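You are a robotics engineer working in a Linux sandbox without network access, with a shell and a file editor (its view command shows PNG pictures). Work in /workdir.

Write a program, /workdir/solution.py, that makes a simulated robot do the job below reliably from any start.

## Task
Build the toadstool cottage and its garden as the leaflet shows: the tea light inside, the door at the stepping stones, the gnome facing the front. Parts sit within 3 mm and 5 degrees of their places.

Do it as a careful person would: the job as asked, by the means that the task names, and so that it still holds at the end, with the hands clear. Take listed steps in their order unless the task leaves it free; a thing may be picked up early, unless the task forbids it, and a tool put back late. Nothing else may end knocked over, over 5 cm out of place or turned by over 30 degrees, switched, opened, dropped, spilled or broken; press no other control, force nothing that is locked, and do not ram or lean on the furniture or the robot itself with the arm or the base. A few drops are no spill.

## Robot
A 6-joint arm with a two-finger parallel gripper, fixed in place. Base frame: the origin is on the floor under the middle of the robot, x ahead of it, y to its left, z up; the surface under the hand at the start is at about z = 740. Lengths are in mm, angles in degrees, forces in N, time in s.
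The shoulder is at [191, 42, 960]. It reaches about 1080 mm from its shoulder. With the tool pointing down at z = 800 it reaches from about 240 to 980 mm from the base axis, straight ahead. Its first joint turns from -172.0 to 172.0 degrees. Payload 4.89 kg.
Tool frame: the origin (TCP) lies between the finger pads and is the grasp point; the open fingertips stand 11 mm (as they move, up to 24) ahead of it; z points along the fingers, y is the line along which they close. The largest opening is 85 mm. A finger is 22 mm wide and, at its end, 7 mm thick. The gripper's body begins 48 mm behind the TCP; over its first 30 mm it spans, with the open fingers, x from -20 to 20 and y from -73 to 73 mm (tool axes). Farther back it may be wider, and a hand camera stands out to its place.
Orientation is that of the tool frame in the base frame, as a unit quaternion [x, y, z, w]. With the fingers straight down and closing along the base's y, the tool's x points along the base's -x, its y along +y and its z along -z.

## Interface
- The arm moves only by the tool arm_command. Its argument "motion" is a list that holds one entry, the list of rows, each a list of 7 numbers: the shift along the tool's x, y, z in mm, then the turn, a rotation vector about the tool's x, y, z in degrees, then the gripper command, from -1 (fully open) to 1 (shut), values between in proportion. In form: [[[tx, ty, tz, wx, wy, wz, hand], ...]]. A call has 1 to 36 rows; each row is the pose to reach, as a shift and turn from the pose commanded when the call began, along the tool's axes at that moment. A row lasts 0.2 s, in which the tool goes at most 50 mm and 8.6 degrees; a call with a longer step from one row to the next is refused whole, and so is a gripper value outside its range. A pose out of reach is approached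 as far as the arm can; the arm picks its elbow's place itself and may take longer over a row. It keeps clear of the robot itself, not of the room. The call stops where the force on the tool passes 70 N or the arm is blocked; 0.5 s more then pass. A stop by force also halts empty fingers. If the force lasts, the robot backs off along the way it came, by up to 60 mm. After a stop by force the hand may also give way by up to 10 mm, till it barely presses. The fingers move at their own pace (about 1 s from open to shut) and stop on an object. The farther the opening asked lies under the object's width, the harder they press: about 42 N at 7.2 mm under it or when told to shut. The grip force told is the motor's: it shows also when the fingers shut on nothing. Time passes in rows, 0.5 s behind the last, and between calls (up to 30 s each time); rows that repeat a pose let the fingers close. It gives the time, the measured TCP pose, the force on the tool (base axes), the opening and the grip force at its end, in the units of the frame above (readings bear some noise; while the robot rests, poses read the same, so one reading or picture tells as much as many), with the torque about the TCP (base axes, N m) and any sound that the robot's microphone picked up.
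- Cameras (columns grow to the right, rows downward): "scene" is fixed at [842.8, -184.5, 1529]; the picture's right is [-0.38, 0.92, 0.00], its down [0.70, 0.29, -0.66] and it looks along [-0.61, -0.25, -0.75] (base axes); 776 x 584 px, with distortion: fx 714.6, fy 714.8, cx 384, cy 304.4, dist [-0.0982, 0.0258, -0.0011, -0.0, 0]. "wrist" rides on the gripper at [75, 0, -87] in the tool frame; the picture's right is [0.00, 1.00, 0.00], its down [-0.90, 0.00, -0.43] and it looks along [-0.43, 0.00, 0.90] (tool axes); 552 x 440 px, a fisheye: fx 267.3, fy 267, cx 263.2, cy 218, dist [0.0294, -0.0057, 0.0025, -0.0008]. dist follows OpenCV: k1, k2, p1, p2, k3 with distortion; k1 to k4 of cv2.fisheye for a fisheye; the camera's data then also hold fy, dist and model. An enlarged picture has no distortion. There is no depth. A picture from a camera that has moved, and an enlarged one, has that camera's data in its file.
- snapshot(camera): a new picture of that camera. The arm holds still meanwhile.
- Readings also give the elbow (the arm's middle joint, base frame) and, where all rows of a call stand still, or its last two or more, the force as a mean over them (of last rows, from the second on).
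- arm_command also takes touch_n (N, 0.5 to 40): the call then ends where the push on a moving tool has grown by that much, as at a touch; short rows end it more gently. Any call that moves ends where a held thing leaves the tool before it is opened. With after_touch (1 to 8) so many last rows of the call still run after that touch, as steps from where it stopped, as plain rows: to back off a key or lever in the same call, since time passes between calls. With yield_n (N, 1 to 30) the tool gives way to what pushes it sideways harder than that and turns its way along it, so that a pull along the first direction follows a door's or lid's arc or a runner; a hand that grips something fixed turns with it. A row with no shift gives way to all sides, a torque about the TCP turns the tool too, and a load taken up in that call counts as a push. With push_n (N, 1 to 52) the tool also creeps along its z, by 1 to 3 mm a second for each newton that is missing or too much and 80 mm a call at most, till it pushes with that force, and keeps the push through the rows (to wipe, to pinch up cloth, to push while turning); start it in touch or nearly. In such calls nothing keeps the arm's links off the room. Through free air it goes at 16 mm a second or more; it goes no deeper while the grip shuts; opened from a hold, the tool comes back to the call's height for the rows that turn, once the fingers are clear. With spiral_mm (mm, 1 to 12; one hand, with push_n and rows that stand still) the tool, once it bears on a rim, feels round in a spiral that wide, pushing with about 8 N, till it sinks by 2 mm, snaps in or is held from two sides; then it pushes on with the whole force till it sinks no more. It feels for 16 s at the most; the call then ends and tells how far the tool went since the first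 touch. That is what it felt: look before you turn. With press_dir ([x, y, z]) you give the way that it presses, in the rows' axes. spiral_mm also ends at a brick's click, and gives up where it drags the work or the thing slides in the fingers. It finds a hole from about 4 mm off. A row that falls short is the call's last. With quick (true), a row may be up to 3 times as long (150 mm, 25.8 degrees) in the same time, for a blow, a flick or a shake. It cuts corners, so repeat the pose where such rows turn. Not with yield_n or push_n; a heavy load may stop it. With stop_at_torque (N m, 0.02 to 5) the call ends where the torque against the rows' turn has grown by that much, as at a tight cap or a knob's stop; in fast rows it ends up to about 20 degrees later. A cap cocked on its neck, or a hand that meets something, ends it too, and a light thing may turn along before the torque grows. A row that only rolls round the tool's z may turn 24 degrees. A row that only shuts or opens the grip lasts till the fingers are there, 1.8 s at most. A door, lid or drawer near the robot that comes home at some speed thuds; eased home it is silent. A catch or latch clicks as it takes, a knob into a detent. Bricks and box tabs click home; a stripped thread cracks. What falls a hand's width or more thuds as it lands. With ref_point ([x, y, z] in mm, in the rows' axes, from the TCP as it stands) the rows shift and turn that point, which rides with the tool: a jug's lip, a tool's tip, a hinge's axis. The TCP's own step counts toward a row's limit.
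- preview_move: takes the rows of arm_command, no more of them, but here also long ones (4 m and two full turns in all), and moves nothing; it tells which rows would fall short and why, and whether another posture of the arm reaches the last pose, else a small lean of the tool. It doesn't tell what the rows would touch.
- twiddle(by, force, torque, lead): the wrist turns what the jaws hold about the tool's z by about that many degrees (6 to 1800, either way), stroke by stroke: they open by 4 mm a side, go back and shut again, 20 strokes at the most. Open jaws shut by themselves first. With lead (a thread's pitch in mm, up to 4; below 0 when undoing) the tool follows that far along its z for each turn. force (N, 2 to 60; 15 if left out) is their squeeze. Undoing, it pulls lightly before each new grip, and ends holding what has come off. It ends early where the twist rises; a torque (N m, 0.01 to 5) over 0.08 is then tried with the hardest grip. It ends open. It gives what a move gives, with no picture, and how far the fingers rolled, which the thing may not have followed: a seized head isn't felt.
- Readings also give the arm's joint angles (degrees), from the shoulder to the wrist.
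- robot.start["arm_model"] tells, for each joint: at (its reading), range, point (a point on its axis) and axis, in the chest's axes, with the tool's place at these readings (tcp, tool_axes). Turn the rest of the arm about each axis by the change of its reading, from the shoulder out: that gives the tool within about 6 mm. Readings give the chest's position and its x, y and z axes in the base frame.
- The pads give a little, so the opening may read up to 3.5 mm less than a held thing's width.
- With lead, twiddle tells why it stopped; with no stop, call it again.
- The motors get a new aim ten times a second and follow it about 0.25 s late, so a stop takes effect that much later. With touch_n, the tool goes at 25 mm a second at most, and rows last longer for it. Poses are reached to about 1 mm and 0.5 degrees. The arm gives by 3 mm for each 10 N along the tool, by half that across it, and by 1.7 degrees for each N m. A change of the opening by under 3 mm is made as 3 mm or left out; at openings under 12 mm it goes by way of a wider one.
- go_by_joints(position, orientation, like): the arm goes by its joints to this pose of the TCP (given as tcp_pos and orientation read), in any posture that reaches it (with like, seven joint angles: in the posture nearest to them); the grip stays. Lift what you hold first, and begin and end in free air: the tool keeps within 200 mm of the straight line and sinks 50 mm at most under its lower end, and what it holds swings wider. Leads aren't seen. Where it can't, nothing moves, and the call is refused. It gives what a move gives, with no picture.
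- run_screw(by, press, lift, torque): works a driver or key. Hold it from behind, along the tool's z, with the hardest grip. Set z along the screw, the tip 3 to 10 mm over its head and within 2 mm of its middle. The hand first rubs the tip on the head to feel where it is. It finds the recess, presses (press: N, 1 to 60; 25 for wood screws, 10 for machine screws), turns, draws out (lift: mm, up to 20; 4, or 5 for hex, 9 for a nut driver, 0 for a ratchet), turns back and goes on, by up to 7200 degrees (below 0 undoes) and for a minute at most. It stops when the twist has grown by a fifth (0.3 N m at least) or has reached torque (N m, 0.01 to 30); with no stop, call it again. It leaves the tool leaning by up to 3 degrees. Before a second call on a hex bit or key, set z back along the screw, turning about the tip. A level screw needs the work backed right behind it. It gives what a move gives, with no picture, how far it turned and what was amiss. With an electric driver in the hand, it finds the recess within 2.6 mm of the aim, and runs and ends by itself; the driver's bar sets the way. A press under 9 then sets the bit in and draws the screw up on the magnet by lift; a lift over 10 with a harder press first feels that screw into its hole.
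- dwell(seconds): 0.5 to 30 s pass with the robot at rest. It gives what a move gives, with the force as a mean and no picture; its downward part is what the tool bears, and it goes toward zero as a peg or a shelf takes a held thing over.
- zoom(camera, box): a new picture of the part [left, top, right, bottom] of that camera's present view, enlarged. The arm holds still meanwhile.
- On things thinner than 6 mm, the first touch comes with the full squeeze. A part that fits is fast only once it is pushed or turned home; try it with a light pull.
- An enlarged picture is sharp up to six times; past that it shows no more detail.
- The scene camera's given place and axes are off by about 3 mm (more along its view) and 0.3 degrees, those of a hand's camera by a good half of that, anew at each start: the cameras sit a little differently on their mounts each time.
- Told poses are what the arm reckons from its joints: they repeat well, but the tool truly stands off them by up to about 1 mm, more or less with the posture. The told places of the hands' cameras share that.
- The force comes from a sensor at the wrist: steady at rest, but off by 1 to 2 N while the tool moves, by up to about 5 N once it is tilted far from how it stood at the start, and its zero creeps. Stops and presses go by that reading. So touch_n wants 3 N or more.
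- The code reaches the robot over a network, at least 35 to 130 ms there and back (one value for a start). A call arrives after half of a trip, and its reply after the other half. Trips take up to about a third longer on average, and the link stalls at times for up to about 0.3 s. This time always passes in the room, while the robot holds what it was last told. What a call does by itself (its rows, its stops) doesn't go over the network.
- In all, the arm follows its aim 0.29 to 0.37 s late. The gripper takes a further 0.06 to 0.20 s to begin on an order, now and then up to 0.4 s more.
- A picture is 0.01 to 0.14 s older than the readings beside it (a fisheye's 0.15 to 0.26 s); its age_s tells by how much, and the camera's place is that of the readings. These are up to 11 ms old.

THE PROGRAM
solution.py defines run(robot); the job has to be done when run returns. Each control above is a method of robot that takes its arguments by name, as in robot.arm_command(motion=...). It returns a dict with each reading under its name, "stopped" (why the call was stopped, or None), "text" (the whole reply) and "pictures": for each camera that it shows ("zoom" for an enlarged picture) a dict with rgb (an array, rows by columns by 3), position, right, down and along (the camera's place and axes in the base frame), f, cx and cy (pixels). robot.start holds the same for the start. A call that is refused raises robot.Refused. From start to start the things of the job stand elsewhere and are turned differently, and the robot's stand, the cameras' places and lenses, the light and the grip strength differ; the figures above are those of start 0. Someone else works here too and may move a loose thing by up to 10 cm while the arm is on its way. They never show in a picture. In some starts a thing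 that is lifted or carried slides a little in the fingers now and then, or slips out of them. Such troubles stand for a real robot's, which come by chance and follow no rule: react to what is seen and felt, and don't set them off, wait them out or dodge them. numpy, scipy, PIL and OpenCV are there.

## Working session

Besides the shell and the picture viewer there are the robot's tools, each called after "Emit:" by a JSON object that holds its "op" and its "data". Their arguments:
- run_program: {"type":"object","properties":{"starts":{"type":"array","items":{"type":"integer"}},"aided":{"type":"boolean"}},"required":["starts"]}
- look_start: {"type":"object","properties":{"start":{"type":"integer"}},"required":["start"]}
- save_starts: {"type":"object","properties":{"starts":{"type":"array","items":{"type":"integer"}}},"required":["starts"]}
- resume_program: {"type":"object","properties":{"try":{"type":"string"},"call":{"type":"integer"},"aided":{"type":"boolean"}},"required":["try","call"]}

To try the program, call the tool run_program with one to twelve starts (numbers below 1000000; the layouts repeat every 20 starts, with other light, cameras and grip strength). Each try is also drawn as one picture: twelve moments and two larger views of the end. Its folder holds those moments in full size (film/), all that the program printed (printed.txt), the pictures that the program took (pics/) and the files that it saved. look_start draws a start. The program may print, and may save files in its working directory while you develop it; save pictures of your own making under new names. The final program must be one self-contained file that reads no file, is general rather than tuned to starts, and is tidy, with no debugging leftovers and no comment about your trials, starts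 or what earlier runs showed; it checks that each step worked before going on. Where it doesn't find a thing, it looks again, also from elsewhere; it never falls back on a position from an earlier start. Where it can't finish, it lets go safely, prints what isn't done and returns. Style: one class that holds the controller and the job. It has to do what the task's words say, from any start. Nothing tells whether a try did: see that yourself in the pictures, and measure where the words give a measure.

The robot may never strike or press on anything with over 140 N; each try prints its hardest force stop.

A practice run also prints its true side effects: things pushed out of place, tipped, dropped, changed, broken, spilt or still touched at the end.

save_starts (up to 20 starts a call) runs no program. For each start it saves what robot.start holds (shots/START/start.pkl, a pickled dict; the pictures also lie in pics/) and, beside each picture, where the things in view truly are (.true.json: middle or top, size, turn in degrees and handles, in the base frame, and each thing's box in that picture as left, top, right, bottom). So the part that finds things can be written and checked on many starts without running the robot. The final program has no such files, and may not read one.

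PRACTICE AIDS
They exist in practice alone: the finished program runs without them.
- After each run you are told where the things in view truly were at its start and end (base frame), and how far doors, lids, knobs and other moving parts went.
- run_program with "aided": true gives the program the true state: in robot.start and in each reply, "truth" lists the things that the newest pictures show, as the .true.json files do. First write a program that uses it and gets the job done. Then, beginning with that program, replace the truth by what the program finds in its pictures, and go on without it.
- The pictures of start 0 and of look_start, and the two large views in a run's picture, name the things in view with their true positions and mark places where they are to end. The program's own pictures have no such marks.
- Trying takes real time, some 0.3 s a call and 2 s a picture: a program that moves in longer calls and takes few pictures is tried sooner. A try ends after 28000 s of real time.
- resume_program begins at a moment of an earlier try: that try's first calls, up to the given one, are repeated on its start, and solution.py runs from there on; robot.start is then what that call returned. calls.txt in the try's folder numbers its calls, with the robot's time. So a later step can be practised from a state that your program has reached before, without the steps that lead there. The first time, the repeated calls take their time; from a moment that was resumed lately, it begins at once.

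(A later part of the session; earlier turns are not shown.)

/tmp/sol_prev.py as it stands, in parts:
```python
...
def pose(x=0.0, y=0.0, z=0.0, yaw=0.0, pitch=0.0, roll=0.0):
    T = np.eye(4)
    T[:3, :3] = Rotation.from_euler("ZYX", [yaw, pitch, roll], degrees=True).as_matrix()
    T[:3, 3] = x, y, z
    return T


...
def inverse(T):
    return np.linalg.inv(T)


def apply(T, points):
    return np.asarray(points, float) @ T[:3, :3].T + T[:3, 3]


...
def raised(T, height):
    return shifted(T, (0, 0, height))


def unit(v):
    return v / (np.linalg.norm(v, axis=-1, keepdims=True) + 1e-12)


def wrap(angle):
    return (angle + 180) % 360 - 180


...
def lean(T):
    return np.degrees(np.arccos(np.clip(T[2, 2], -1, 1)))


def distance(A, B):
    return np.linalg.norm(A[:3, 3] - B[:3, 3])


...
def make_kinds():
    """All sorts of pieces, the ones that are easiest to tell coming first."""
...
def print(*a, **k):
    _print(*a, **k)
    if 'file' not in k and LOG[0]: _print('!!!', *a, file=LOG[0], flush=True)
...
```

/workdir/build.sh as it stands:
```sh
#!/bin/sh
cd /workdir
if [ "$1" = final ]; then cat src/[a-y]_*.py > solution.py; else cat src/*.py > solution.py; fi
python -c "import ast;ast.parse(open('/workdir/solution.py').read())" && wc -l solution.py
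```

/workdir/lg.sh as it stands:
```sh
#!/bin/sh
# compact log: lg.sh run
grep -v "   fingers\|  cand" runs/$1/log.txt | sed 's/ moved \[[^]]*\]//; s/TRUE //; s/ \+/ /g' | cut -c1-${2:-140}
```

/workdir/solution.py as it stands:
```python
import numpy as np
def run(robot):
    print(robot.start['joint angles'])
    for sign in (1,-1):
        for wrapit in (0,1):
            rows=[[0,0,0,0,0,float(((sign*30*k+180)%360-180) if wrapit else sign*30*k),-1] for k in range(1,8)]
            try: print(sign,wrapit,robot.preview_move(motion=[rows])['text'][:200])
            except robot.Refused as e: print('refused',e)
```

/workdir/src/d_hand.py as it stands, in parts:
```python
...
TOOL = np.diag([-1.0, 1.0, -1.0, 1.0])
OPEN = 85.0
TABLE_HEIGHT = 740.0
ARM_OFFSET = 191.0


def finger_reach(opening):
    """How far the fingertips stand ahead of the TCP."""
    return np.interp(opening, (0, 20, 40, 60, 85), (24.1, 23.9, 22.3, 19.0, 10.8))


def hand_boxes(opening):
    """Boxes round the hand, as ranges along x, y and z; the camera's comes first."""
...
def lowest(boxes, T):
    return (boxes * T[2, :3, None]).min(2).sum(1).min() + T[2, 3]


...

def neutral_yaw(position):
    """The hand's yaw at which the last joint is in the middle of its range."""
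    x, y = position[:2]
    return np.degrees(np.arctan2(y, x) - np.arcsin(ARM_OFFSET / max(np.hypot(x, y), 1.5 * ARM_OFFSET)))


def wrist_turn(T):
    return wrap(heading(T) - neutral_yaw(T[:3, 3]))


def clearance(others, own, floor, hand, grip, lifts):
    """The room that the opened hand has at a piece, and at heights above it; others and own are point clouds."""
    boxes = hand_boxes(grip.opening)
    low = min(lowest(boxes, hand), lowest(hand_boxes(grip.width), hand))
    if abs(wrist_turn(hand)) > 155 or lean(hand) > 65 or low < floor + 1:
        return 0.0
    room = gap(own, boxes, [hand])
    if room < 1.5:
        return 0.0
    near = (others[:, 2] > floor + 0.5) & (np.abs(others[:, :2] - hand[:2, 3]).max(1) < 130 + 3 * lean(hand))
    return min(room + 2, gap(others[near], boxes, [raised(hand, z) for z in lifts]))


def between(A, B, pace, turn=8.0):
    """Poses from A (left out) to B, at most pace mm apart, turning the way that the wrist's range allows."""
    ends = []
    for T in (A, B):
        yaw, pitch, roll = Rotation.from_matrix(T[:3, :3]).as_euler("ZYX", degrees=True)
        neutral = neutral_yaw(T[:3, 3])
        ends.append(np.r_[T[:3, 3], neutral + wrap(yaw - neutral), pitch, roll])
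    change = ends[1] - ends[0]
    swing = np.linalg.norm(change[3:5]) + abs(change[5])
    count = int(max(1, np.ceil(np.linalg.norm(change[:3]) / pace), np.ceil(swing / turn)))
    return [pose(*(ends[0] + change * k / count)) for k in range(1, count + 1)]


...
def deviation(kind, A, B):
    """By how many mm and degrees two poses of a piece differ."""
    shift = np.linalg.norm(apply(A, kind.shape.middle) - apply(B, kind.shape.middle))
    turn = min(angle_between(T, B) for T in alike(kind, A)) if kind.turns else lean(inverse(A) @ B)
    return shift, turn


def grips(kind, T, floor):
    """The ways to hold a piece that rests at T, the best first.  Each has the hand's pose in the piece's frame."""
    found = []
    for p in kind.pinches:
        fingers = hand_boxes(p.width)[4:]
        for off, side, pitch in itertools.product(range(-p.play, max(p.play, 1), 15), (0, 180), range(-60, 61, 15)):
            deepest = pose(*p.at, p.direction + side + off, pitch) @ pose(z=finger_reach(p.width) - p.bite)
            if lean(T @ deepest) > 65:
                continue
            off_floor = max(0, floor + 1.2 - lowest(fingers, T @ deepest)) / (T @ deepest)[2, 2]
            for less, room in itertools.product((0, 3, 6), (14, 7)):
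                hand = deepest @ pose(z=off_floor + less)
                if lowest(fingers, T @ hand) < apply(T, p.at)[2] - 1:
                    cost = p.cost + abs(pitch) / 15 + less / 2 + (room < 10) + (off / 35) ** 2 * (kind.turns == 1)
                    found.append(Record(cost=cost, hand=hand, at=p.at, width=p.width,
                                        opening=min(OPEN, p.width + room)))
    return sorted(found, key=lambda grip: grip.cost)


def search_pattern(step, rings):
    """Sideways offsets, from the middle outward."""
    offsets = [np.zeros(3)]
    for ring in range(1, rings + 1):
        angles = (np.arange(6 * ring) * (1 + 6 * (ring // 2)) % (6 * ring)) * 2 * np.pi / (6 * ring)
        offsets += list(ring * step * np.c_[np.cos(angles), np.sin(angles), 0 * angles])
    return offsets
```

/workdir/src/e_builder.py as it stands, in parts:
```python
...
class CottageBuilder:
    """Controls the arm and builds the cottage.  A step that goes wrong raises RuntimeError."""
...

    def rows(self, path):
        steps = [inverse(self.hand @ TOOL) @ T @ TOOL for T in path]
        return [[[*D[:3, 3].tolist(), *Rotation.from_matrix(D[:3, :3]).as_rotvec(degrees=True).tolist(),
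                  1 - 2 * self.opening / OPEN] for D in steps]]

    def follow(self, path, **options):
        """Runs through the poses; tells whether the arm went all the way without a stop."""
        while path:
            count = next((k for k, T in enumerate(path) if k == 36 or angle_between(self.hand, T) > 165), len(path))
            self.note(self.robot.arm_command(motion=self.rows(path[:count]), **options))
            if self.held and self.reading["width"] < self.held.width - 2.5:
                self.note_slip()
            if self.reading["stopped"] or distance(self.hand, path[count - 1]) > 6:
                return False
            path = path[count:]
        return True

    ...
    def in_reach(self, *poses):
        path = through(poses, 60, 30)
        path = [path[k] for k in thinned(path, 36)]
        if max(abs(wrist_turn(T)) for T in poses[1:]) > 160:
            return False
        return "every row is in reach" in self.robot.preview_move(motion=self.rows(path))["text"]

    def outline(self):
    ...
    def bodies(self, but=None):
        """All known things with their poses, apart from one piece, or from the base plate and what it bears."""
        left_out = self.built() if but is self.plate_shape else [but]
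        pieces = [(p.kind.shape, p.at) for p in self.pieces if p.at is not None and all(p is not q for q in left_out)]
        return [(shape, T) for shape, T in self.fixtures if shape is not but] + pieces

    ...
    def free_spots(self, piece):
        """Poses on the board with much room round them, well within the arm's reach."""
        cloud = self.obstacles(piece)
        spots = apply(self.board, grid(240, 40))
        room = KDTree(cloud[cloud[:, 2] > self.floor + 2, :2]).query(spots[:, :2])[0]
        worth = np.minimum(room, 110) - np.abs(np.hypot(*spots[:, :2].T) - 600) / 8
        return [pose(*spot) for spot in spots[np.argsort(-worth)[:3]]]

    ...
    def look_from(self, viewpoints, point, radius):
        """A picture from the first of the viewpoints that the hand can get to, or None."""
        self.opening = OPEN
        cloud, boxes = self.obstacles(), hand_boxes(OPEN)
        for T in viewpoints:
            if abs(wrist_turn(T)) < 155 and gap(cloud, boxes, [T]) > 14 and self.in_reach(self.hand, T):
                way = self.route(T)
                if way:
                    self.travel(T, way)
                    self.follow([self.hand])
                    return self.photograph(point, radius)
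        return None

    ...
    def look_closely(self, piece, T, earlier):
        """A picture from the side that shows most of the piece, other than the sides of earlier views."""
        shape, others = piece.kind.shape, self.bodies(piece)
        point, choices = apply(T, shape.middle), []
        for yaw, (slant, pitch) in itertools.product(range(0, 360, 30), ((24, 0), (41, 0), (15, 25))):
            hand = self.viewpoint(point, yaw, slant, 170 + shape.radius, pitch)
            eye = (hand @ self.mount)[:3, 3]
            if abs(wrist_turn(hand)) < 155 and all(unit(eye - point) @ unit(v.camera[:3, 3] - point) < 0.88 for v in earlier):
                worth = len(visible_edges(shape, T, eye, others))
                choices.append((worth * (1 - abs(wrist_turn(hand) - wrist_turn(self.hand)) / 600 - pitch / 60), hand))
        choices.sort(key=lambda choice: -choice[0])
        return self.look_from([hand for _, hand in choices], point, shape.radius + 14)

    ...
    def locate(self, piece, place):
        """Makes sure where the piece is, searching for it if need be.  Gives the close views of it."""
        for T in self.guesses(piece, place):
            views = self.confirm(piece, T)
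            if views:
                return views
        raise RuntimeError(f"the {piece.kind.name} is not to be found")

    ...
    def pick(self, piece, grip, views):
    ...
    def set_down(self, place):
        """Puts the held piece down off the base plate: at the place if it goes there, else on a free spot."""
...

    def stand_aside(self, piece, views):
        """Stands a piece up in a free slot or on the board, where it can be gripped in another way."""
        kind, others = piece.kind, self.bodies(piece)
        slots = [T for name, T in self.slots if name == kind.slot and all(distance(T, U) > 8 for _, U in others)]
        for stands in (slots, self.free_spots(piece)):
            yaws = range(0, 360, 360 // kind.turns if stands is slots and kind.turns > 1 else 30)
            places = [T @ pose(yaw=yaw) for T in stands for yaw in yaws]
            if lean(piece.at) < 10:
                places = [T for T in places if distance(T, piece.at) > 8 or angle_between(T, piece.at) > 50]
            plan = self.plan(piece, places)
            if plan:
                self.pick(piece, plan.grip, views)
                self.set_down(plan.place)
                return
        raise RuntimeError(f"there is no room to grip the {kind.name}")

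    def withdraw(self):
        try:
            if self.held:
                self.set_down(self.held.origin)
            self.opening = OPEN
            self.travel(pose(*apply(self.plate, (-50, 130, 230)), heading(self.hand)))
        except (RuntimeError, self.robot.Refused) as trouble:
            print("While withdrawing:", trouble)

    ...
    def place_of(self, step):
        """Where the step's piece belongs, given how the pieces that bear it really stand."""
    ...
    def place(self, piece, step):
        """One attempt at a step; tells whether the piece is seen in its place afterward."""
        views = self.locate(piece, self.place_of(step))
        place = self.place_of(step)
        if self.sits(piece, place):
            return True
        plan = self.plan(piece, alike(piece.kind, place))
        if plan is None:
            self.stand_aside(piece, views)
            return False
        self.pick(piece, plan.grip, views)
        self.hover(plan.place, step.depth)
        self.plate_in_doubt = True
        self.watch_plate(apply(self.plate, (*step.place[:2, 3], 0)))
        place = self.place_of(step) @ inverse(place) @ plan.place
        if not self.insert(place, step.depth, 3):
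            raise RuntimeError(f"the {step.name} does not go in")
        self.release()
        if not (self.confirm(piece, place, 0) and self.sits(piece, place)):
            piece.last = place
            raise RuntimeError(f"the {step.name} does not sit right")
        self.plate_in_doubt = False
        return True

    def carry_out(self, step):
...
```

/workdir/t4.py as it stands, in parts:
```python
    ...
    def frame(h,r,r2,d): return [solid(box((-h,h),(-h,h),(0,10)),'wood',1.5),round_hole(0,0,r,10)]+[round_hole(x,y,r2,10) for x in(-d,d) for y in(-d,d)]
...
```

```bash
cd /workdir
python3 - <<'E'
import re
p='src/d_hand.py'; s=open(p).read()
s=s.replace('''ARM_OFFSET = 191.0
''','''FIRST_AXIS = (60.0, 0.0)
ARM_OFFSET = 134.0
TOOL_LENGTH = 242.0
WRIST_RANGE = 166.0
''')
a=s.index('def neutral_yaw'); b=s.index('def clearance')
s=s[:a]+'''def neutral_yaw(position):
    """The first joint's angle with the wrist over that position; a hand at this yaw has its last joint at zero."""
    x, y = np.subtract(position[:2], FIRST_AXIS)
    return np.degrees(np.arctan2(y, x) - np.arcsin(ARM_OFFSET / max(np.hypot(x, y), 1.5 * ARM_OFFSET)))


def wrist_turn(T):
    """How far the last joint is from the middle of its range with the hand at T."""
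    yaw = np.radians(neutral_yaw(apply(T, (0, 0, TOOL_LENGTH))))
    return np.degrees(np.arctan2(*(-np.sin(yaw), np.cos(yaw)) @ T[:2, :2]))


'''+s[b:]
s=s.replace("if abs(wrist_turn(hand)) > 155 or","if abs(wrist_turn(hand)) > WRIST_RANGE - 3 or")
s=s.replace('''        neutral = neutral_yaw(T[:3, 3])
        ends.append(np.r_[T[:3, 3], neutral + wrap(yaw - neutral), pitch, roll])''','''        rough = neutral_yaw(T[:3, 3]) + wrist_turn(T)
        ends.append(np.r_[T[:3, 3], rough + wrap(yaw - rough), pitch, roll])''')
a=s.index('def grips'); b=s.index('def search_pattern')
s=s[:a]+'''def grips(kind, T, floor):
    """The ways to hold a piece that rests at T, the best first.  Each has the hand's pose in the piece's frame."""
    found = []
    for p in kind.pinches:
        lines = range(p.direction - p.play, p.direction + max(p.play, 1), 15)
        if p.play and lean(T) > 10:
            lines = [np.degrees(np.arctan2(T[2, 1], T[2, 0]))]
        for line, side, pitch, room in itertools.product(lines, (0, 180), range(-60, 61, 15), (14, 7)):
            opening = min(OPEN, p.width + room)
            deepest = pose(*p.at, line + side, pitch) @ pose(z=finger_reach(p.width) - p.bite)
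            if lean(T @ deepest) > 65:
                continue
            fingers = np.vstack([hand_boxes(p.width)[4:], hand_boxes(opening)[4:]])
            off_floor = max(0, floor + 1.2 - lowest(fingers, T @ deepest)) / (T @ deepest)[2, 2]
            askew = (wrap(2 * (line - p.direction)) / 70) ** 2 * (kind.turns == 1)
            for less in (0, 3, 6):
                hand = deepest @ pose(z=off_floor + less)
                if lowest(fingers, T @ hand) < apply(T, p.at)[2] - 1:
                    found.append(Record(cost=p.cost + abs(pitch) / 15 + less / 2 + (room < 10) + askew,
                                        hand=hand, at=p.at, width=p.width, opening=opening))
    return sorted(found, key=lambda grip: grip.cost)


'''+s[b:]
open(p,'w').write(s)

p='src/e_builder.py'; s=open(p).read()
a=s.index('    def rows('); b=s.index('    def follow(')
s=s[:a]+'''    def rows(self, path):
        """The poses as rows of a command; the turns run on past half a circle without a jump."""
        rows, turn = [], np.zeros(3)
        for T in path:
            step = inverse(self.hand @ TOOL) @ T @ TOOL
            short = Rotation.from_matrix(step[:3, :3]).as_rotvec(degrees=True)
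            turn = min(short, short - 360 * unit(short), key=lambda v: np.linalg.norm(v - turn))
            rows.append([*step[:3, 3].tolist(), *turn.tolist(), 1 - 2 * self.opening / OPEN])
        return [rows]

'''+s[b:]
s=s.replace('''        if max(abs(wrist_turn(T)) for T in poses[1:]) > 160:
            return False
        return "every row is in reach" in self.robot.preview_move(motion=self.rows(path))["text"]
''','''        if max(abs(wrist_turn(T)) for T in poses[1:]) > WRIST_RANGE:
            return False
        try:
            return "every row is in reach" in self.robot.preview_move(motion=self.rows(path))["text"]
        except self.robot.Refused:
            return False
''')
s=s.replace("if abs(wrist_turn(T)) < 155 and gap","if abs(wrist_turn(T)) < WRIST_RANGE and gap").replace("if abs(wrist_turn(hand)) < 155 and all","if abs(wrist_turn(hand)) < WRIST_RANGE and all")
a=s.index('    def stand_aside('); b=s.index('    def withdraw(')
s=s[:a]+'''    def stand_aside(self, piece, views, goal):
        """Stands a piece up in a free slot or on the board, to grip it anew; if possible, turned like the goal."""
        kind, others = piece.kind, self.bodies(piece)
        slots = [T for name, T in self.slots if name == kind.slot and all(distance(T, U) > 8 for _, U in others)]
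        for stands, most in itertools.product((slots, self.free_spots(piece)), (35, 95, 180)):
            yaws = range(0, 360, 360 // kind.turns if stands is slots and kind.turns > 1 else 30)
            places = [U for T in stands for U in (T @ pose(yaw=yaw) for yaw in yaws)
                      if deviation(kind, U, goal)[1] <= most and max(deviation(kind, U, piece.at)) > 20]
            plan = self.plan(piece, places) if places else None
            if plan:
                self.pick(piece, plan.grip, views)
                self.set_down(plan.place)
                return
        raise RuntimeError(f"there is no room to grip the {kind.name}")

'''+s[b:]
s=s.replace("self.stand_aside(piece, views)","self.stand_aside(piece, views, place)")
open(p,'w').write(s)
E
cat > x_gnome.py <<'E'
ONLY=('fir trunk','gnome')
def AFTER(s, step):
    if step.name!='gnome': return
    piece=step.piece
    for k in range(2):
        step.piece=None
        views=s.locate(piece, s.place_of(step))
        slot=[T for n,T in s.slots if n=='gnome'][0]
        plan=s.plan(piece,[slot@pose(yaw=90+90*k)])
        if not plan: continue
        s.pick(piece,plan.grip,views); s.set_down(plan.place)
        CottageBuilder.carry_out(s,step)
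E
./build.sh && cat x_gnome.py >> solution.py && python3 -c "
exec(open('solution.py').read())
print(wrist_turn(pose(314.5,-356.1,988)))
k=make_kinds()['gnome']
for T in k.lying[:6]:
    g=grips(k,raised(T,746),746); print(round(lean(T)),len(g),fmt(T@g[0].hand),g[0].cost)
"
```

```text
1773 solution.py
72.27439816225012
96 24 (6.6 -2.9 23.2|180.0 -51.0 0.0) 9.612244897959185
96 24 (6.4 -2.0 23.2|180.0 -51.0 0.0) 4.653061224489797
96 24 (6.3 0.0 23.2|180.0 -51.0 0.0) 3.0
96 24 (6.4 2.0 23.2|180.0 -51.0 0.0) 4.653061224489795
96 24 (6.6 2.9 23.2|180.0 -51.0 0.0) 9.612244897959185
90 36 (8.1 2.0 21.0|180.0 -60.0 0.0) 3.653061224489796
```

Emit:
{"op": "run_program", "data": {"starts": [4,11,6]}}

```text
start 4: the program ran to its end; ended at 840 s after 625 calls; force stops 0; side effects: none; picture: runs/019_start4/film.png
truly, at the start (base frame, mm): grooved corner post middle [589.0, -524.0, 794.0], turned -180.0 degrees; grooved corner post middle [539.0, -524.0, 794.0], turned -180.0 degrees; grooved corner post middle [489.0, -524.0, 794.0], turned -180.0 degrees; grooved corner post middle [439.0, -525.0, 794.0], turned -180.0 degrees; battery tea light middle [364.0, -517.0, 764.0], turned -180.0 degrees; cream window wall middle [545.0, -650.0, 782.0], turned -180.0 degrees; cream window wall middle [545.0, -688.0, 782.0], turned -180.0 degrees; cream window wall middle [545.0, -726.0, 782.0], turned -180.0 degrees; brown door wall middle [545.0, -612.0, 782.0], turned -180.0 degrees; square ceiling frame middle [94.0, -491.0, 761.0], turned -180.0 degrees; red toadstool roof middle [102.0, -666.0, 784.0], turned -180.0 degrees; grey smoke puff middle [576.0, -577.0, 767.0], turned 137.0 degrees; fir trunk middle [589.0, -446.0, 791.0], turned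 -180.0 degrees; large fir tier middle [289.0, -513.0, 758.0], turned -180.0 degrees; middle fir tier middle [207.0, -513.0, 757.0], turned -180.0 degrees; top fir tier middle [404.0, -398.0, 761.0], turned -136.0 degrees
truly, at the end (base frame, mm): grooved corner post middle [589.0, -524.0, 794.0], turned -180.0 degrees; grooved corner post middle [539.0, -524.0, 794.0], turned -180.0 degrees; grooved corner post middle [489.0, -524.0, 794.0], turned -180.0 degrees; grooved corner post middle [439.0, -525.0, 794.0], turned -180.0 degrees; battery tea light middle [364.0, -517.0, 764.0], turned -180.0 degrees; cream window wall middle [545.0, -650.0, 782.0], turned -180.0 degrees; cream window wall middle [545.0, -688.0, 782.0], turned -180.0 degrees; cream window wall middle [545.0, -726.0, 782.0], turned -180.0 degrees; brown door wall middle [545.0, -612.0, 782.0], turned -180.0 degrees; square ceiling frame middle [94.0, -491.0, 761.0], turned -180.0 degrees; red toadstool roof middle [102.0, -666.0, 784.0], turned -180.0 degrees; grey smoke puff middle [576.0, -577.0, 767.0], turned 137.0 degrees; fir trunk middle [247.0, -689.0, 793.0], turned 150.0 degrees; large fir tier middle [289.0, -513.0, 758.0], turned -180.0 degrees; middle fir tier middle [207.0, -513.0, 757.0], turned -180.0 degrees; top fir tier middle [404.0, -398.0, 761.0], turned -136.0 degrees
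Trying again: the gnome slipped in the fingers.
Not done: post, post, post, post, tea light, window wall, window wall, window wall, door wall, ceiling frame, roof, smoke puff, large fir tier, middle fir tier, top fir tier, fence, fence

start 11: the program ran to its end; ended at 777 s after 613 calls; force stops 0; side effects: none; picture: runs/019_start11/film.png
truly, at the start (base frame, mm): grooved corner post middle [539.0, -574.0, 794.0], turned -180.0 degrees; grooved corner post middle [489.0, -574.0, 794.0], turned -180.0 degrees; grooved corner post middle [439.0, -574.0, 794.0], turned -180.0 degrees; grooved corner post middle [389.0, -575.0, 794.0], turned -180.0 degrees; battery tea light middle [314.0, -567.0, 764.0], turned -180.0 degrees; cream window wall middle [495.0, -700.0, 782.0], turned -180.0 degrees; cream window wall middle [495.0, -738.0, 782.0], turned -180.0 degrees; cream window wall middle [495.0, -776.0, 782.0], turned -180.0 degrees; brown door wall middle [495.0, -662.0, 782.0], turned -180.0 degrees; square ceiling frame middle [44.0, -541.0, 761.0], turned -180.0 degrees; red toadstool roof middle [52.0, -716.0, 784.0], turned -180.0 degrees; grey smoke puff middle [565.0, -607.0, 767.0], turned -79.0 degrees; fir trunk middle [539.0, -496.0, 791.0], turned -180.0 degrees; large fir tier middle [239.0, -563.0, 758.0], turned -180.0 degrees; middle fir tier middle [147.0, -507.0, 757.0], turned -175.0 degrees; top fir tier middle [234.0, -503.0, 761.0], turned -5.0 degrees
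truly, at the end (base frame, mm): grooved corner post middle [539.0, -574.0, 794.0], turned -180.0 degrees; grooved corner post middle [489.0, -574.0, 794.0], turned -180.0 degrees; grooved corner post middle [439.0, -574.0, 794.0], turned -180.0 degrees; grooved corner post middle [389.0, -574.0, 794.0], turned -180.0 degrees; battery tea light middle [314.0, -567.0, 764.0], turned -180.0 degrees; cream window wall middle [495.0, -700.0, 782.0], turned -180.0 degrees; cream window wall middle [495.0, -738.0, 782.0], turned -180.0 degrees; cream window wall middle [495.0, -776.0, 782.0], turned -180.0 degrees; brown door wall middle [495.0, -662.0, 782.0], turned -180.0 degrees; square ceiling frame middle [44.0, -541.0, 761.0], turned -180.0 degrees; red toadstool roof middle [52.0, -716.0, 784.0], turned -180.0 degrees; grey smoke puff middle [565.0, -607.0, 767.0], turned -79.0 degrees; fir trunk middle [199.0, -738.0, 793.0], turned 150.0 degrees; large fir tier middle [239.0, -563.0, 758.0], turned -180.0 degrees; middle fir tier middle [147.0, -507.0, 757.0], turned -175.0 degrees; top fir tier middle [234.0, -503.0, 761.0], turned -5.0 degrees
Trying again: the gnome does not sit right.
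Not done: post, post, post, post, tea light, window wall, window wall, window wall, door wall, ceiling frame, roof, smoke puff, large fir tier, middle fir tier, top fir tier, fence, fence

start 6: the program ran to its end; ended at 788 s after 617 calls; force stops 0; side effects: none; picture: runs/019_start6/film.png
truly, at the start (base frame, mm): grooved corner post middle [589.0, -474.0, 794.0], turned -180.0 degrees; grooved corner post middle [539.0, -474.0, 794.0], turned -180.0 degrees; grooved corner post middle [489.0, -474.0, 794.0], turned -180.0 degrees; grooved corner post middle [439.0, -475.0, 794.0], turned -180.0 degrees; battery tea light middle [364.0, -467.0, 764.0], turned -180.0 degrees; cream window wall middle [545.0, -600.0, 782.0], turned -180.0 degrees; cream window wall middle [545.0, -638.0, 782.0], turned -180.0 degrees; cream window wall middle [545.0, -676.0, 782.0], turned -180.0 degrees; brown door wall middle [545.0, -562.0, 782.0], turned -180.0 degrees; square ceiling frame middle [94.0, -441.0, 761.0], turned -180.0 degrees; red toadstool roof middle [102.0, -616.0, 784.0], turned -180.0 degrees; grey smoke puff middle [249.0, -413.0, 767.0], turned 87.0 degrees; fir trunk middle [589.0, -396.0, 791.0], turned -180.0 degrees; large fir tier middle [289.0, -463.0, 758.0], turned -180.0 degrees; middle fir tier middle [211.0, -479.0, 757.0], turned 117.0 degrees; top fir tier middle [182.0, -347.0, 761.0], turned -39.0 degrees
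truly, at the end (base frame, mm): grooved corner post middle [589.0, -474.0, 794.0], turned -180.0 degrees; grooved corner post middle [539.0, -474.0, 794.0], turned -180.0 degrees; grooved corner post middle [489.0, -474.0, 794.0], turned -180.0 degrees; grooved corner post middle [439.0, -474.0, 794.0], turned -180.0 degrees; battery tea light middle [364.0, -467.0, 764.0], turned -180.0 degrees; cream window wall middle [545.0, -600.0, 782.0], turned -180.0 degrees; cream window wall middle [545.0, -638.0, 782.0], turned -180.0 degrees; cream window wall middle [545.0, -676.0, 782.0], turned -180.0 degrees; brown door wall middle [545.0, -562.0, 782.0], turned -180.0 degrees; square ceiling frame middle [94.0, -441.0, 761.0], turned -180.0 degrees; red toadstool roof middle [102.0, -616.0, 784.0], turned -180.0 degrees; grey smoke puff middle [249.0, -413.0, 767.0], turned 87.0 degrees; fir trunk middle [248.0, -638.0, 793.0], turned 150.0 degrees; large fir tier middle [289.0, -463.0, 758.0], turned -180.0 degrees; middle fir tier middle [211.0, -479.0, 757.0], turned 117.0 degrees; top fir tier middle [182.0, -347.0, 761.0], turned -39.0 degrees
Trying again: the gnome does not sit right.
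Not done: post, post, post, post, tea light, window wall, window wall, window wall, door wall, ceiling frame, roof, smoke puff, large fir tier, middle fir tier, top fir tier, fence, fence
```

```bash
cd /workdir && for s in 4 11 6; do echo == $s; ./lg.sh 019_start$s 130 | sed -n '/STEP gnome/,$p' | grep -v "fit gnome \[[0-9]*\] \|fit gnome \[[0-9]*, [0-9]*\] \|Not done"; done
```

```text
== 4
 146 159 STEP gnome cpu 28
 165 177 fit gnome [24, 25, 26] (428.4 -486.3 746.1|-174.6 0.0 0.0) 0.64 
 165 177 plan 13.6s NONE
 167 177 plan 9.5s cost 0.7 grip (0.0 0.0 39.6|90.0 0.0 0.0) 38 hand (588.9 -445.4 788.7|60.3 0.0 0.0)
 172 197 fit gnome [24, 25, 26, 27] (428.5 -486.4 746.1|-174.9 0.0 0.0) 0.67 
 188 222 hover [29] 12.0 (-0.0 0.0 0.0|-0.0 0.0 0.0) 
 195 235 stop 4 to z 785.7 at [588.3, -445.5, 789.3] [1.3, -0.1, 0.4] 12.0 
 197 236 seated tries 1 (-0.8 -0.5 0.6|-0.2 0.3 -0.0)
 215 255 fit gnome [31, 32, 33] (588.1 -444.5 749.1|-25.2 0.0 0.0) 0.64 
 217 255 plan 15.3s cost 3.4 grip (-3.0 3.0 39.0|-45.0 -15.0 0.0) 38 hand (292.9 -611.3 792.1|-44.8 -15.0 0.0)
 222 270 fit gnome [31, 32, 33, 34] (588.2 -445.1 749.1|-25.0 0.0 0.0) 0.64 
 239 298 hover [36] 11.6 (0.0 0.0 -0.0|-0.0 0.0 0.0) 
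 247 311 stop 4 to z 788.5 at [292.6, -611.7, 791.7] [0.2, 0.6, 1.2] 11.6 
 249 312 seated tries 1 (-0.4 -0.3 0.2|0.2 -0.0 -0.0)
 277 340 plan 10.7s cost 5.1 grip (-3.6 3.6 41.9|-45.0 -15.0 0.0) 38 hand (493.6 -449.4 791.0|45.3 -15.0 0.0)
 282 353 fit gnome [41, 42, 43] (295.5 -614.7 753.1|0.3 0.0 0.0) 0.67 
 302 382 hover [45] 11.6 (0.0 0.0 0.0|0.0 0.0 0.0) 
 309 395 stop 4 to z 787.8 at [494.1, -449.1, 791.8] [0.2, -0.2, 0.9] 11.6 
 311 396 seated tries 1 (0.4 -0.1 1.0|-0.4 -0.2 0.4)
 331 417 fit gnome [47, 48, 49] (497.8 -445.6 749.1|88.9 0.0 0.0) 0.63 
 333 417 plan 18.1s cost 5.2 grip (-3.0 3.0 39.0|135.0 15.0 0.0) 38 hand (292.9 -611.3 792.1|135.2 15.0 0.0)
 338 435 fit gnome [47, 48, 49, 50] (497.6 -445.7 749.1|88.7 0.0 0.0) 0.65 
 357 464 hover [52] 11.6 (0.0 0.0 0.0|-0.0 0.0 0.0) 
 364 475 stop 4 to z 789.2 at [293.0, -611.6, 801.4] [-0.1, 1.0, 0.5] 11.6 
 368 480 seated tries 1 (-0.4 -0.2 -0.5|-0.3 0.2 -0.1)
 390 502 fit gnome [55, 56, 57] (295.2 -614.0 753.1|0.3 0.0 0.0) 0.65 
 404 516 plan 13.2s cost 4.4 grip (-2.1 3.7 39.0|120.0 15.0 0.0) 38 hand (499.3 -449.5 788.1|-59.7 15.0 -0.0)
 409 530 fit gnome [58, 59, 60] (295.0 -614.0 753.1|0.3 0.0 0.0) 0.67 
 430 562 hover [62] 12.0 (0.0 0.0 0.0|-0.0 0.0 -0.0) 
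 437 573 stop 4 to z 784.6 at [500.1, -450.3, 798.5] [0.6, -1.8, -0.5] 12.0 
 438 577 stop 8 to z 784.6 at [500.0, -450.3, 788.9] [0.3, -0.9, 0.9] 12.0 
 442 580 seated tries 1 (-0.6 -0.0 1.3|-0.4 0.2 -0.4)
 461 605 fit gnome [64, 65, 66] (497.8 -446.0 749.1|179.4 0.0 0.0) 0.63 
 463 605 plan 18.0s cost 4.4 grip (-2.1 3.7 39.0|120.0 15.0 0.0) 38 hand (293.8 -610.7 792.1|120.2 15.0 0.0)
 468 624 fit gnome [64, 65, 66, 67] (497.8 -445.9 749.1|178.6 0.0 0.0) 0.64 
!!! Trying again: the gnome slipped in the fingers.
 526 700 fit gnome [73, 74, 75] (430.5 -493.3 761.3|85.4 43.9 -100.0) 0.64 
 526 700 plan 0.3s NONE
 526 700 plan 0.2s NONE
 528 700 plan 1.5s cost 15.2 grip (-13.7 -14.0 34.3|-134.4 60.0 0.0) 31 hand (569.9 -440.6 783.4|165.9 60.0 0.0)
 533 708 fit gnome [73, 74, 75, 76] (430.7 -493.2 761.5|85.7 43.2 -99.8) 0.63 
 550 734 hover [78] 11.6 (0.0 0.0 0.0|-0.0 0.0 -0.0) 
 553 742 stop 4 to z 780.7 at [570.9, -440.8, 785.4] [-2.7, -0.5, 1.7] 11.6 
 554 743 stop 8 to z 780.7 at [570.8, -440.8, 785.4] [-2.1, -0.8, 1.6] 11.6 
 558 747 seated tries 1 (0.2 -0.1 1.6|0.1 -0.0 0.2)
 578 769 fit gnome [80, 81, 82] (587.5 -445.8 749.1|-60.3 0.0 0.0) 0.68 
 580 769 plan 12.5s cost 3.8 grip (-3.0 3.0 39.0|-45.0 -15.0 0.0) 38 hand (292.9 -611.3 792.1|-44.8 -15.0 0.0)
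 585 784 fit gnome [80, 81, 82, 83] (587.5 -445.8 749.1|-60.2 0.0 0.0) 0.67 
 600 808 hover [85] 11.6 (-0.0 -0.0 0.0|0.0 0.0 -0.0) 
 601 808 plate (371.3 -664.2 765.1|0.2 0.0 0.0)
 605 818 stop 4 to z 789.2 at [292.4, -611.2, 791.6] [0.1, 0.7, 1.2] 11.6 
 607 819 seated tries 1 (0.1 0.4 -0.6|0.4 0.1 -0.1)
== 11
 144 160 STEP gnome cpu 56
 161 178 fit gnome [24, 25, 26] (450.3 -518.8 747.8|172.7 -15.6 -52.9) 0.61 
 161 178 plan 0.6s NONE
 161 178 plan 0.7s NONE
 163 178 plan 2.5s cost 8.8 grip (6.5 -18.5 34.3|-70.7 60.0 0.0) 38 hand (558.5 -488.8 783.4|19.5 60.0 -0.0)
 169 193 fit gnome [24, 25, 26, 27] (449.8 -518.1 749.0|170.9 -19.8 -53.9) 0.65 
 189 218 hover [29] 12.9 (0.0 0.0 0.0|-0.0 0.0 0.0) 
 192 225 stop 4 to z 780.7 at [558.1, -489.2, 795.6] [-0.8, -0.9, 1.8] 12.9 
 193 228 stop 8 to z 780.7 at [558.0, -488.9, 785.4] [0.0, -1.4, 1.8] 12.9 
 197 232 SLID [28, 30] (0.0 0.0 -0.6|-0.0 0.0 0.0)
 197 232 seated tries 1 (-0.1 0.1 0.9|-0.3 0.2 -0.2)
 215 252 fit gnome [31, 32, 33] (541.5 -495.5 749.1|156.7 0.0 0.0) 0.65 
 217 252 plan 13.2s cost 3.7 grip (-3.0 3.0 39.0|135.0 15.0 0.0) 38 hand (243.5 -661.4 792.1|135.3 15.0 0.0)
 222 268 fit gnome [31, 32, 33, 34] (541.5 -495.7 749.1|156.8 0.0 0.0) 0.65 
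 241 298 hover [36] 12.5 (-0.0 0.0 0.0|-0.0 0.0 0.0) 
 245 304 stop 4 to z 788.7 at [243.1, -661.4, 801.4] [-0.9, -0.4, 0.5] 12.5 
 249 309 seated tries 1 (-0.5 -0.1 0.0|-0.4 -0.2 -0.1)
 271 331 fit gnome [39, 40, 41] (246.7 -665.0 753.1|-0.0 0.0 0.0) 0.64 
 285 343 plan 10.4s cost 5.1 grip (-3.6 3.6 41.9|-45.0 -15.0 0.0) 38 hand (444.8 -499.3 791.0|45.2 -15.0 0.0)
 292 361 fit gnome [42, 43, 44] (246.6 -665.0 753.1|0.3 0.0 0.0) 0.66 
 311 387 hover [46] 12.5 (0.0 0.0 -0.0|0.0 0.0 0.0) 
 318 399 stop 4 to z 787.3 at [444.3, -499.6, 791.2] [-0.4, 0.5, 1.6] 12.5 
 320 400 seated tries 1 (-0.4 0.7 0.9|-0.2 0.2 0.4)
 340 419 fit gnome [48, 49, 50] (448.6 -496.3 749.1|89.4 0.0 0.0) 0.64 
 342 419 plan 14.2s cost 5.2 grip (-3.6 3.6 41.9|135.0 15.0 0.0) 38 hand (242.9 -660.9 795.0|135.3 15.0 0.0)
 347 434 fit gnome [48, 49, 50, 51] (448.4 -496.4 749.1|89.3 0.0 0.0) 0.63 
 364 459 hover [53] 12.5 (-0.0 0.0 0.0|0.0 0.0 -0.0) 
 365 459 plate (323.4 -713.9 765.1|0.3 0.0 0.0)
 372 472 stop 4 to z 792.1 at [243.2, -661.1, 794.3] [-0.2, -0.6, 0.8] 12.5 
 374 473 seated tries 1 (-0.4 -0.3 -0.8|-0.2 -0.2 -0.2)
 397 496 fit gnome [56, 57, 58] (246.9 -664.6 753.1|-0.0 0.0 0.0) 0.62 
 412 509 plan 13.2s cost 4.9 grip (-2.1 3.7 39.0|120.0 15.0 0.0) 38 hand (450.5 -499.4 788.1|-59.8 15.0 0.0)
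 417 524 fit gnome [59, 60, 61] (246.7 -664.6 753.1|1.6 0.0 0.0) 0.67 
 437 553 hover [63] 12.9 (0.0 0.0 0.0|-0.0 0.0 -0.0) 
 440 561 stop 4 to z 784.9 at [450.1, -499.4, 789.0] [-0.4, -0.1, 1.2] 12.9 
 442 562 seated tries 1 (0.1 0.2 0.9|-0.2 0.1 0.0)
 460 580 fit gnome [65, 66, 67] (448.3 -495.9 749.1|-177.1 0.0 0.0) 0.64 
 462 580 plan 20.1s cost 4.0 grip (-2.1 3.7 39.0|120.0 15.0 0.0) 38 hand (244.9 -660.7 792.1|120.3 15.0 0.0)
 467 602 fit gnome [65, 66, 67, 68] (448.2 -495.9 749.1|-177.3 0.0 0.0) 0.64 
 487 633 hover [70] 12.9 (0.0 0.0 0.0|-0.0 0.0 0.0) 
 492 641 stop 4 to z 789.1 at [245.2, -660.7, 795.5] [-0.3, -0.1, -0.3] 12.9 
 496 645 seated tries 1 (0.1 0.2 0.1|-0.0 -0.1 0.0)
 519 668 fit gnome [73, 74, 75] (246.9 -664.3 753.1|-4.7 0.0 0.0) 0.63 
!!! Trying again: the gnome does not sit right.
 535 679 plate again (323.1 -713.9 765.1|0.2 0.0 0.0)
 556 702 fit gnome [79, 80, 81] (246.9 -664.5 753.1|-4.4 0.0 0.0) 0.64 
 558 702 plan 8.0s cost 3.2 grip (-3.0 3.0 39.0|-45.0 -15.0 0.0) 38 hand (243.9 -661.2 792.1|-44.8 -15.0 0.0)
 564 717 fit gnome [79, 80, 81, 82] (246.9 -664.5 753.1|-4.1 0.0 0.0) 0.64 
 583 743 hover [84] 12.5 (-0.0 0.0 0.0|0.0 0.0 -0.0) 
 591 754 stop 4 to z 788.8 at [242.9, -660.9, 801.5] [1.0, -0.2, 0.8] 12.5 
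 595 759 seated tries 1 (-0.4 0.2 -0.1|-0.0 0.0 0.2)
== 6
 146 156 STEP gnome cpu 29
 163 176 fit gnome [24, 25, 26] (436.1 -428.8 746.6|-169.5 0.0 0.0) 0.65 
 163 176 plan 11.6s NONE
 165 176 plan 8.2s cost 1.0 grip (0.0 0.0 39.6|75.0 0.0 0.0) 38 hand (589.4 -396.2 789.2|45.1 0.0 0.0)
 170 196 fit gnome [24, 25, 26, 27] (436.1 -428.7 746.6|-170.2 0.0 0.0) 0.67 
 190 224 hover [29] 12.8 (-0.0 0.0 0.0|0.0 0.0 -0.0) 
 197 237 stop 4 to z 786.1 at [590.1, -395.8, 790.0] [0.3, -0.5, 0.6] 12.8 
 199 238 seated tries 1 (0.4 0.7 0.9|-0.0 -0.0 0.1)
 218 257 fit gnome [31, 32, 33] (590.7 -395.4 749.6|-29.2 0.0 0.0) 0.66 
 220 257 plan 12.3s cost 3.5 grip (-3.0 3.0 39.0|-45.0 -15.0 0.0) 38 hand (292.9 -561.8 792.6|-44.7 -15.0 -0.0)
 226 274 fit gnome [31, 32, 33, 34] (590.3 -395.4 749.6|-29.9 0.0 0.0) 0.67 
 245 301 hover [36] 12.8 (0.0 0.0 0.0|0.0 0.0 -0.0) 
 253 314 stop 4 to z 790.5 at [292.8, -561.5, 792.2] [0.1, -0.3, 0.5] 12.5 
 255 315 seated tries 1 (0.4 0.1 -1.3|0.2 -0.1 0.1)
 287 348 fit gnome [41, 42, 43] (296.3 -564.3 753.6|2.5 0.0 0.0) 0.66 
 289 348 plan 10.7s cost 5.1 grip (-3.6 3.6 41.9|-45.0 -15.0 0.0) 38 hand (494.1 -400.0 791.5|45.1 -15.0 -0.0)
 294 361 fit gnome [41, 42, 43, 44] (296.1 -564.5 753.6|2.2 0.0 0.0) 0.66 
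 314 388 hover [46] 12.8 (0.0 -0.0 0.0|-0.0 0.0 0.0) 
 321 400 stop 4 to z 788.2 at [493.9, -400.0, 791.8] [0.4, -0.4, 1.6] 12.8 
 323 401 seated tries 1 (0.3 0.1 0.6|-0.0 -0.1 0.0)
 343 420 fit gnome [48, 49, 50] (498.0 -396.3 749.6|86.6 0.0 0.0) 0.64 
 345 420 plan 16.1s cost 4.5 grip (-3.0 3.0 39.0|135.0 15.0 0.0) 38 hand (292.9 -561.8 792.6|135.3 15.0 0.0)
 350 438 fit gnome [48, 49, 50, 51] (497.9 -396.3 749.6|87.3 0.0 0.0) 0.65 
 369 466 hover [53] 13.2 (0.0 -0.0 0.0|0.0 0.0 0.0) 
 377 478 stop 4 to z 789.8 at [292.5, -561.5, 792.6] [0.2, -0.7, 0.0] 13.2 
 379 479 seated tries 1 (0.2 -0.4 -0.2|-0.2 -0.1 -0.0)
 401 501 fit gnome [56, 57, 58] (295.4 -563.9 753.6|6.6 0.0 0.0) 0.67 
!!! Trying again: the gnome does not sit right.
 417 512 plate again (371.6 -614.3 765.6|0.2 0.0 0.0)
 432 526 plan 7.2s cost 2.9 grip (-2.1 3.7 39.0|-60.0 -15.0 0.0) 38 hand (293.3 -560.8 792.6|-59.8 -15.0 0.0)
 438 540 fit gnome [62, 63, 64] (295.3 -564.2 753.6|6.4 0.0 0.0) 0.67 
 457 565 hover [66] 13.2 (-0.0 0.0 0.0|-0.0 0.0 -0.0) 
 458 565 plate (371.5 -613.6 765.6|0.1 0.0 0.0)
 465 578 stop 4 to z 789.6 at [293.4, -559.4, 792.7] [0.7, -0.1, 0.6] 13.2 
 467 579 seated tries 1 (0.2 0.4 0.1|0.1 -0.0 -0.0)
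 500 612 fit gnome [71, 72, 73] (295.8 -563.9 753.6|-1.8 0.0 0.0) 0.63 
 502 612 plan 14.2s cost 5.1 grip (-2.1 3.7 39.0|120.0 15.0 0.0) 38 hand (499.8 -400.1 788.6|-59.9 15.0 -0.0)
 509 634 fit gnome [71, 72, 73, 74] (295.8 -563.9 753.6|-2.1 0.0 0.0) 0.64 
 526 661 hover [76] 13.2 (0.0 -0.0 -0.0|0.0 0.0 -0.0) 
 533 671 stop 4 to z 785.3 at [499.6, -399.7, 799.9] [1.2, -0.5, 1.2] 13.2 
 534 675 stop 8 to z 785.3 at [499.5, -400.1, 789.3] [1.4, -0.8, 2.6] 13.2 
 536 676 seated tries 1 (0.5 -0.1 1.3|0.2 0.1 0.1)
 555 699 fit gnome [78, 79, 80] (497.2 -396.1 749.6|178.9 0.0 0.0) 0.63 
 557 699 plan 13.3s cost 4.0 grip (-2.1 3.7 39.0|120.0 15.0 0.0) 38 hand (293.3 -560.0 792.6|120.1 15.0 0.0)
 562 717 fit gnome [78, 79, 80, 81] (497.2 -395.8 749.6|-179.3 0.0 0.0) 0.65 
 582 748 hover [83] 13.2 (0.0 -0.0 0.0|-0.0 0.0 -0.0) 
 590 761 stop 4 to z 789.5 at [293.0, -559.7, 792.2] [0.3, -0.1, 0.4] 13.2 
 592 762 seated tries 1 (-0.3 0.7 -0.3|0.4 0.0 -0.1)
 614 784 fit gnome [86, 87, 88] (295.3 -563.7 753.6|-0.6 0.0 0.0) 0.65 
```

```bash
cd /workdir && ./build.sh
```

```text
1773 solution.py
```

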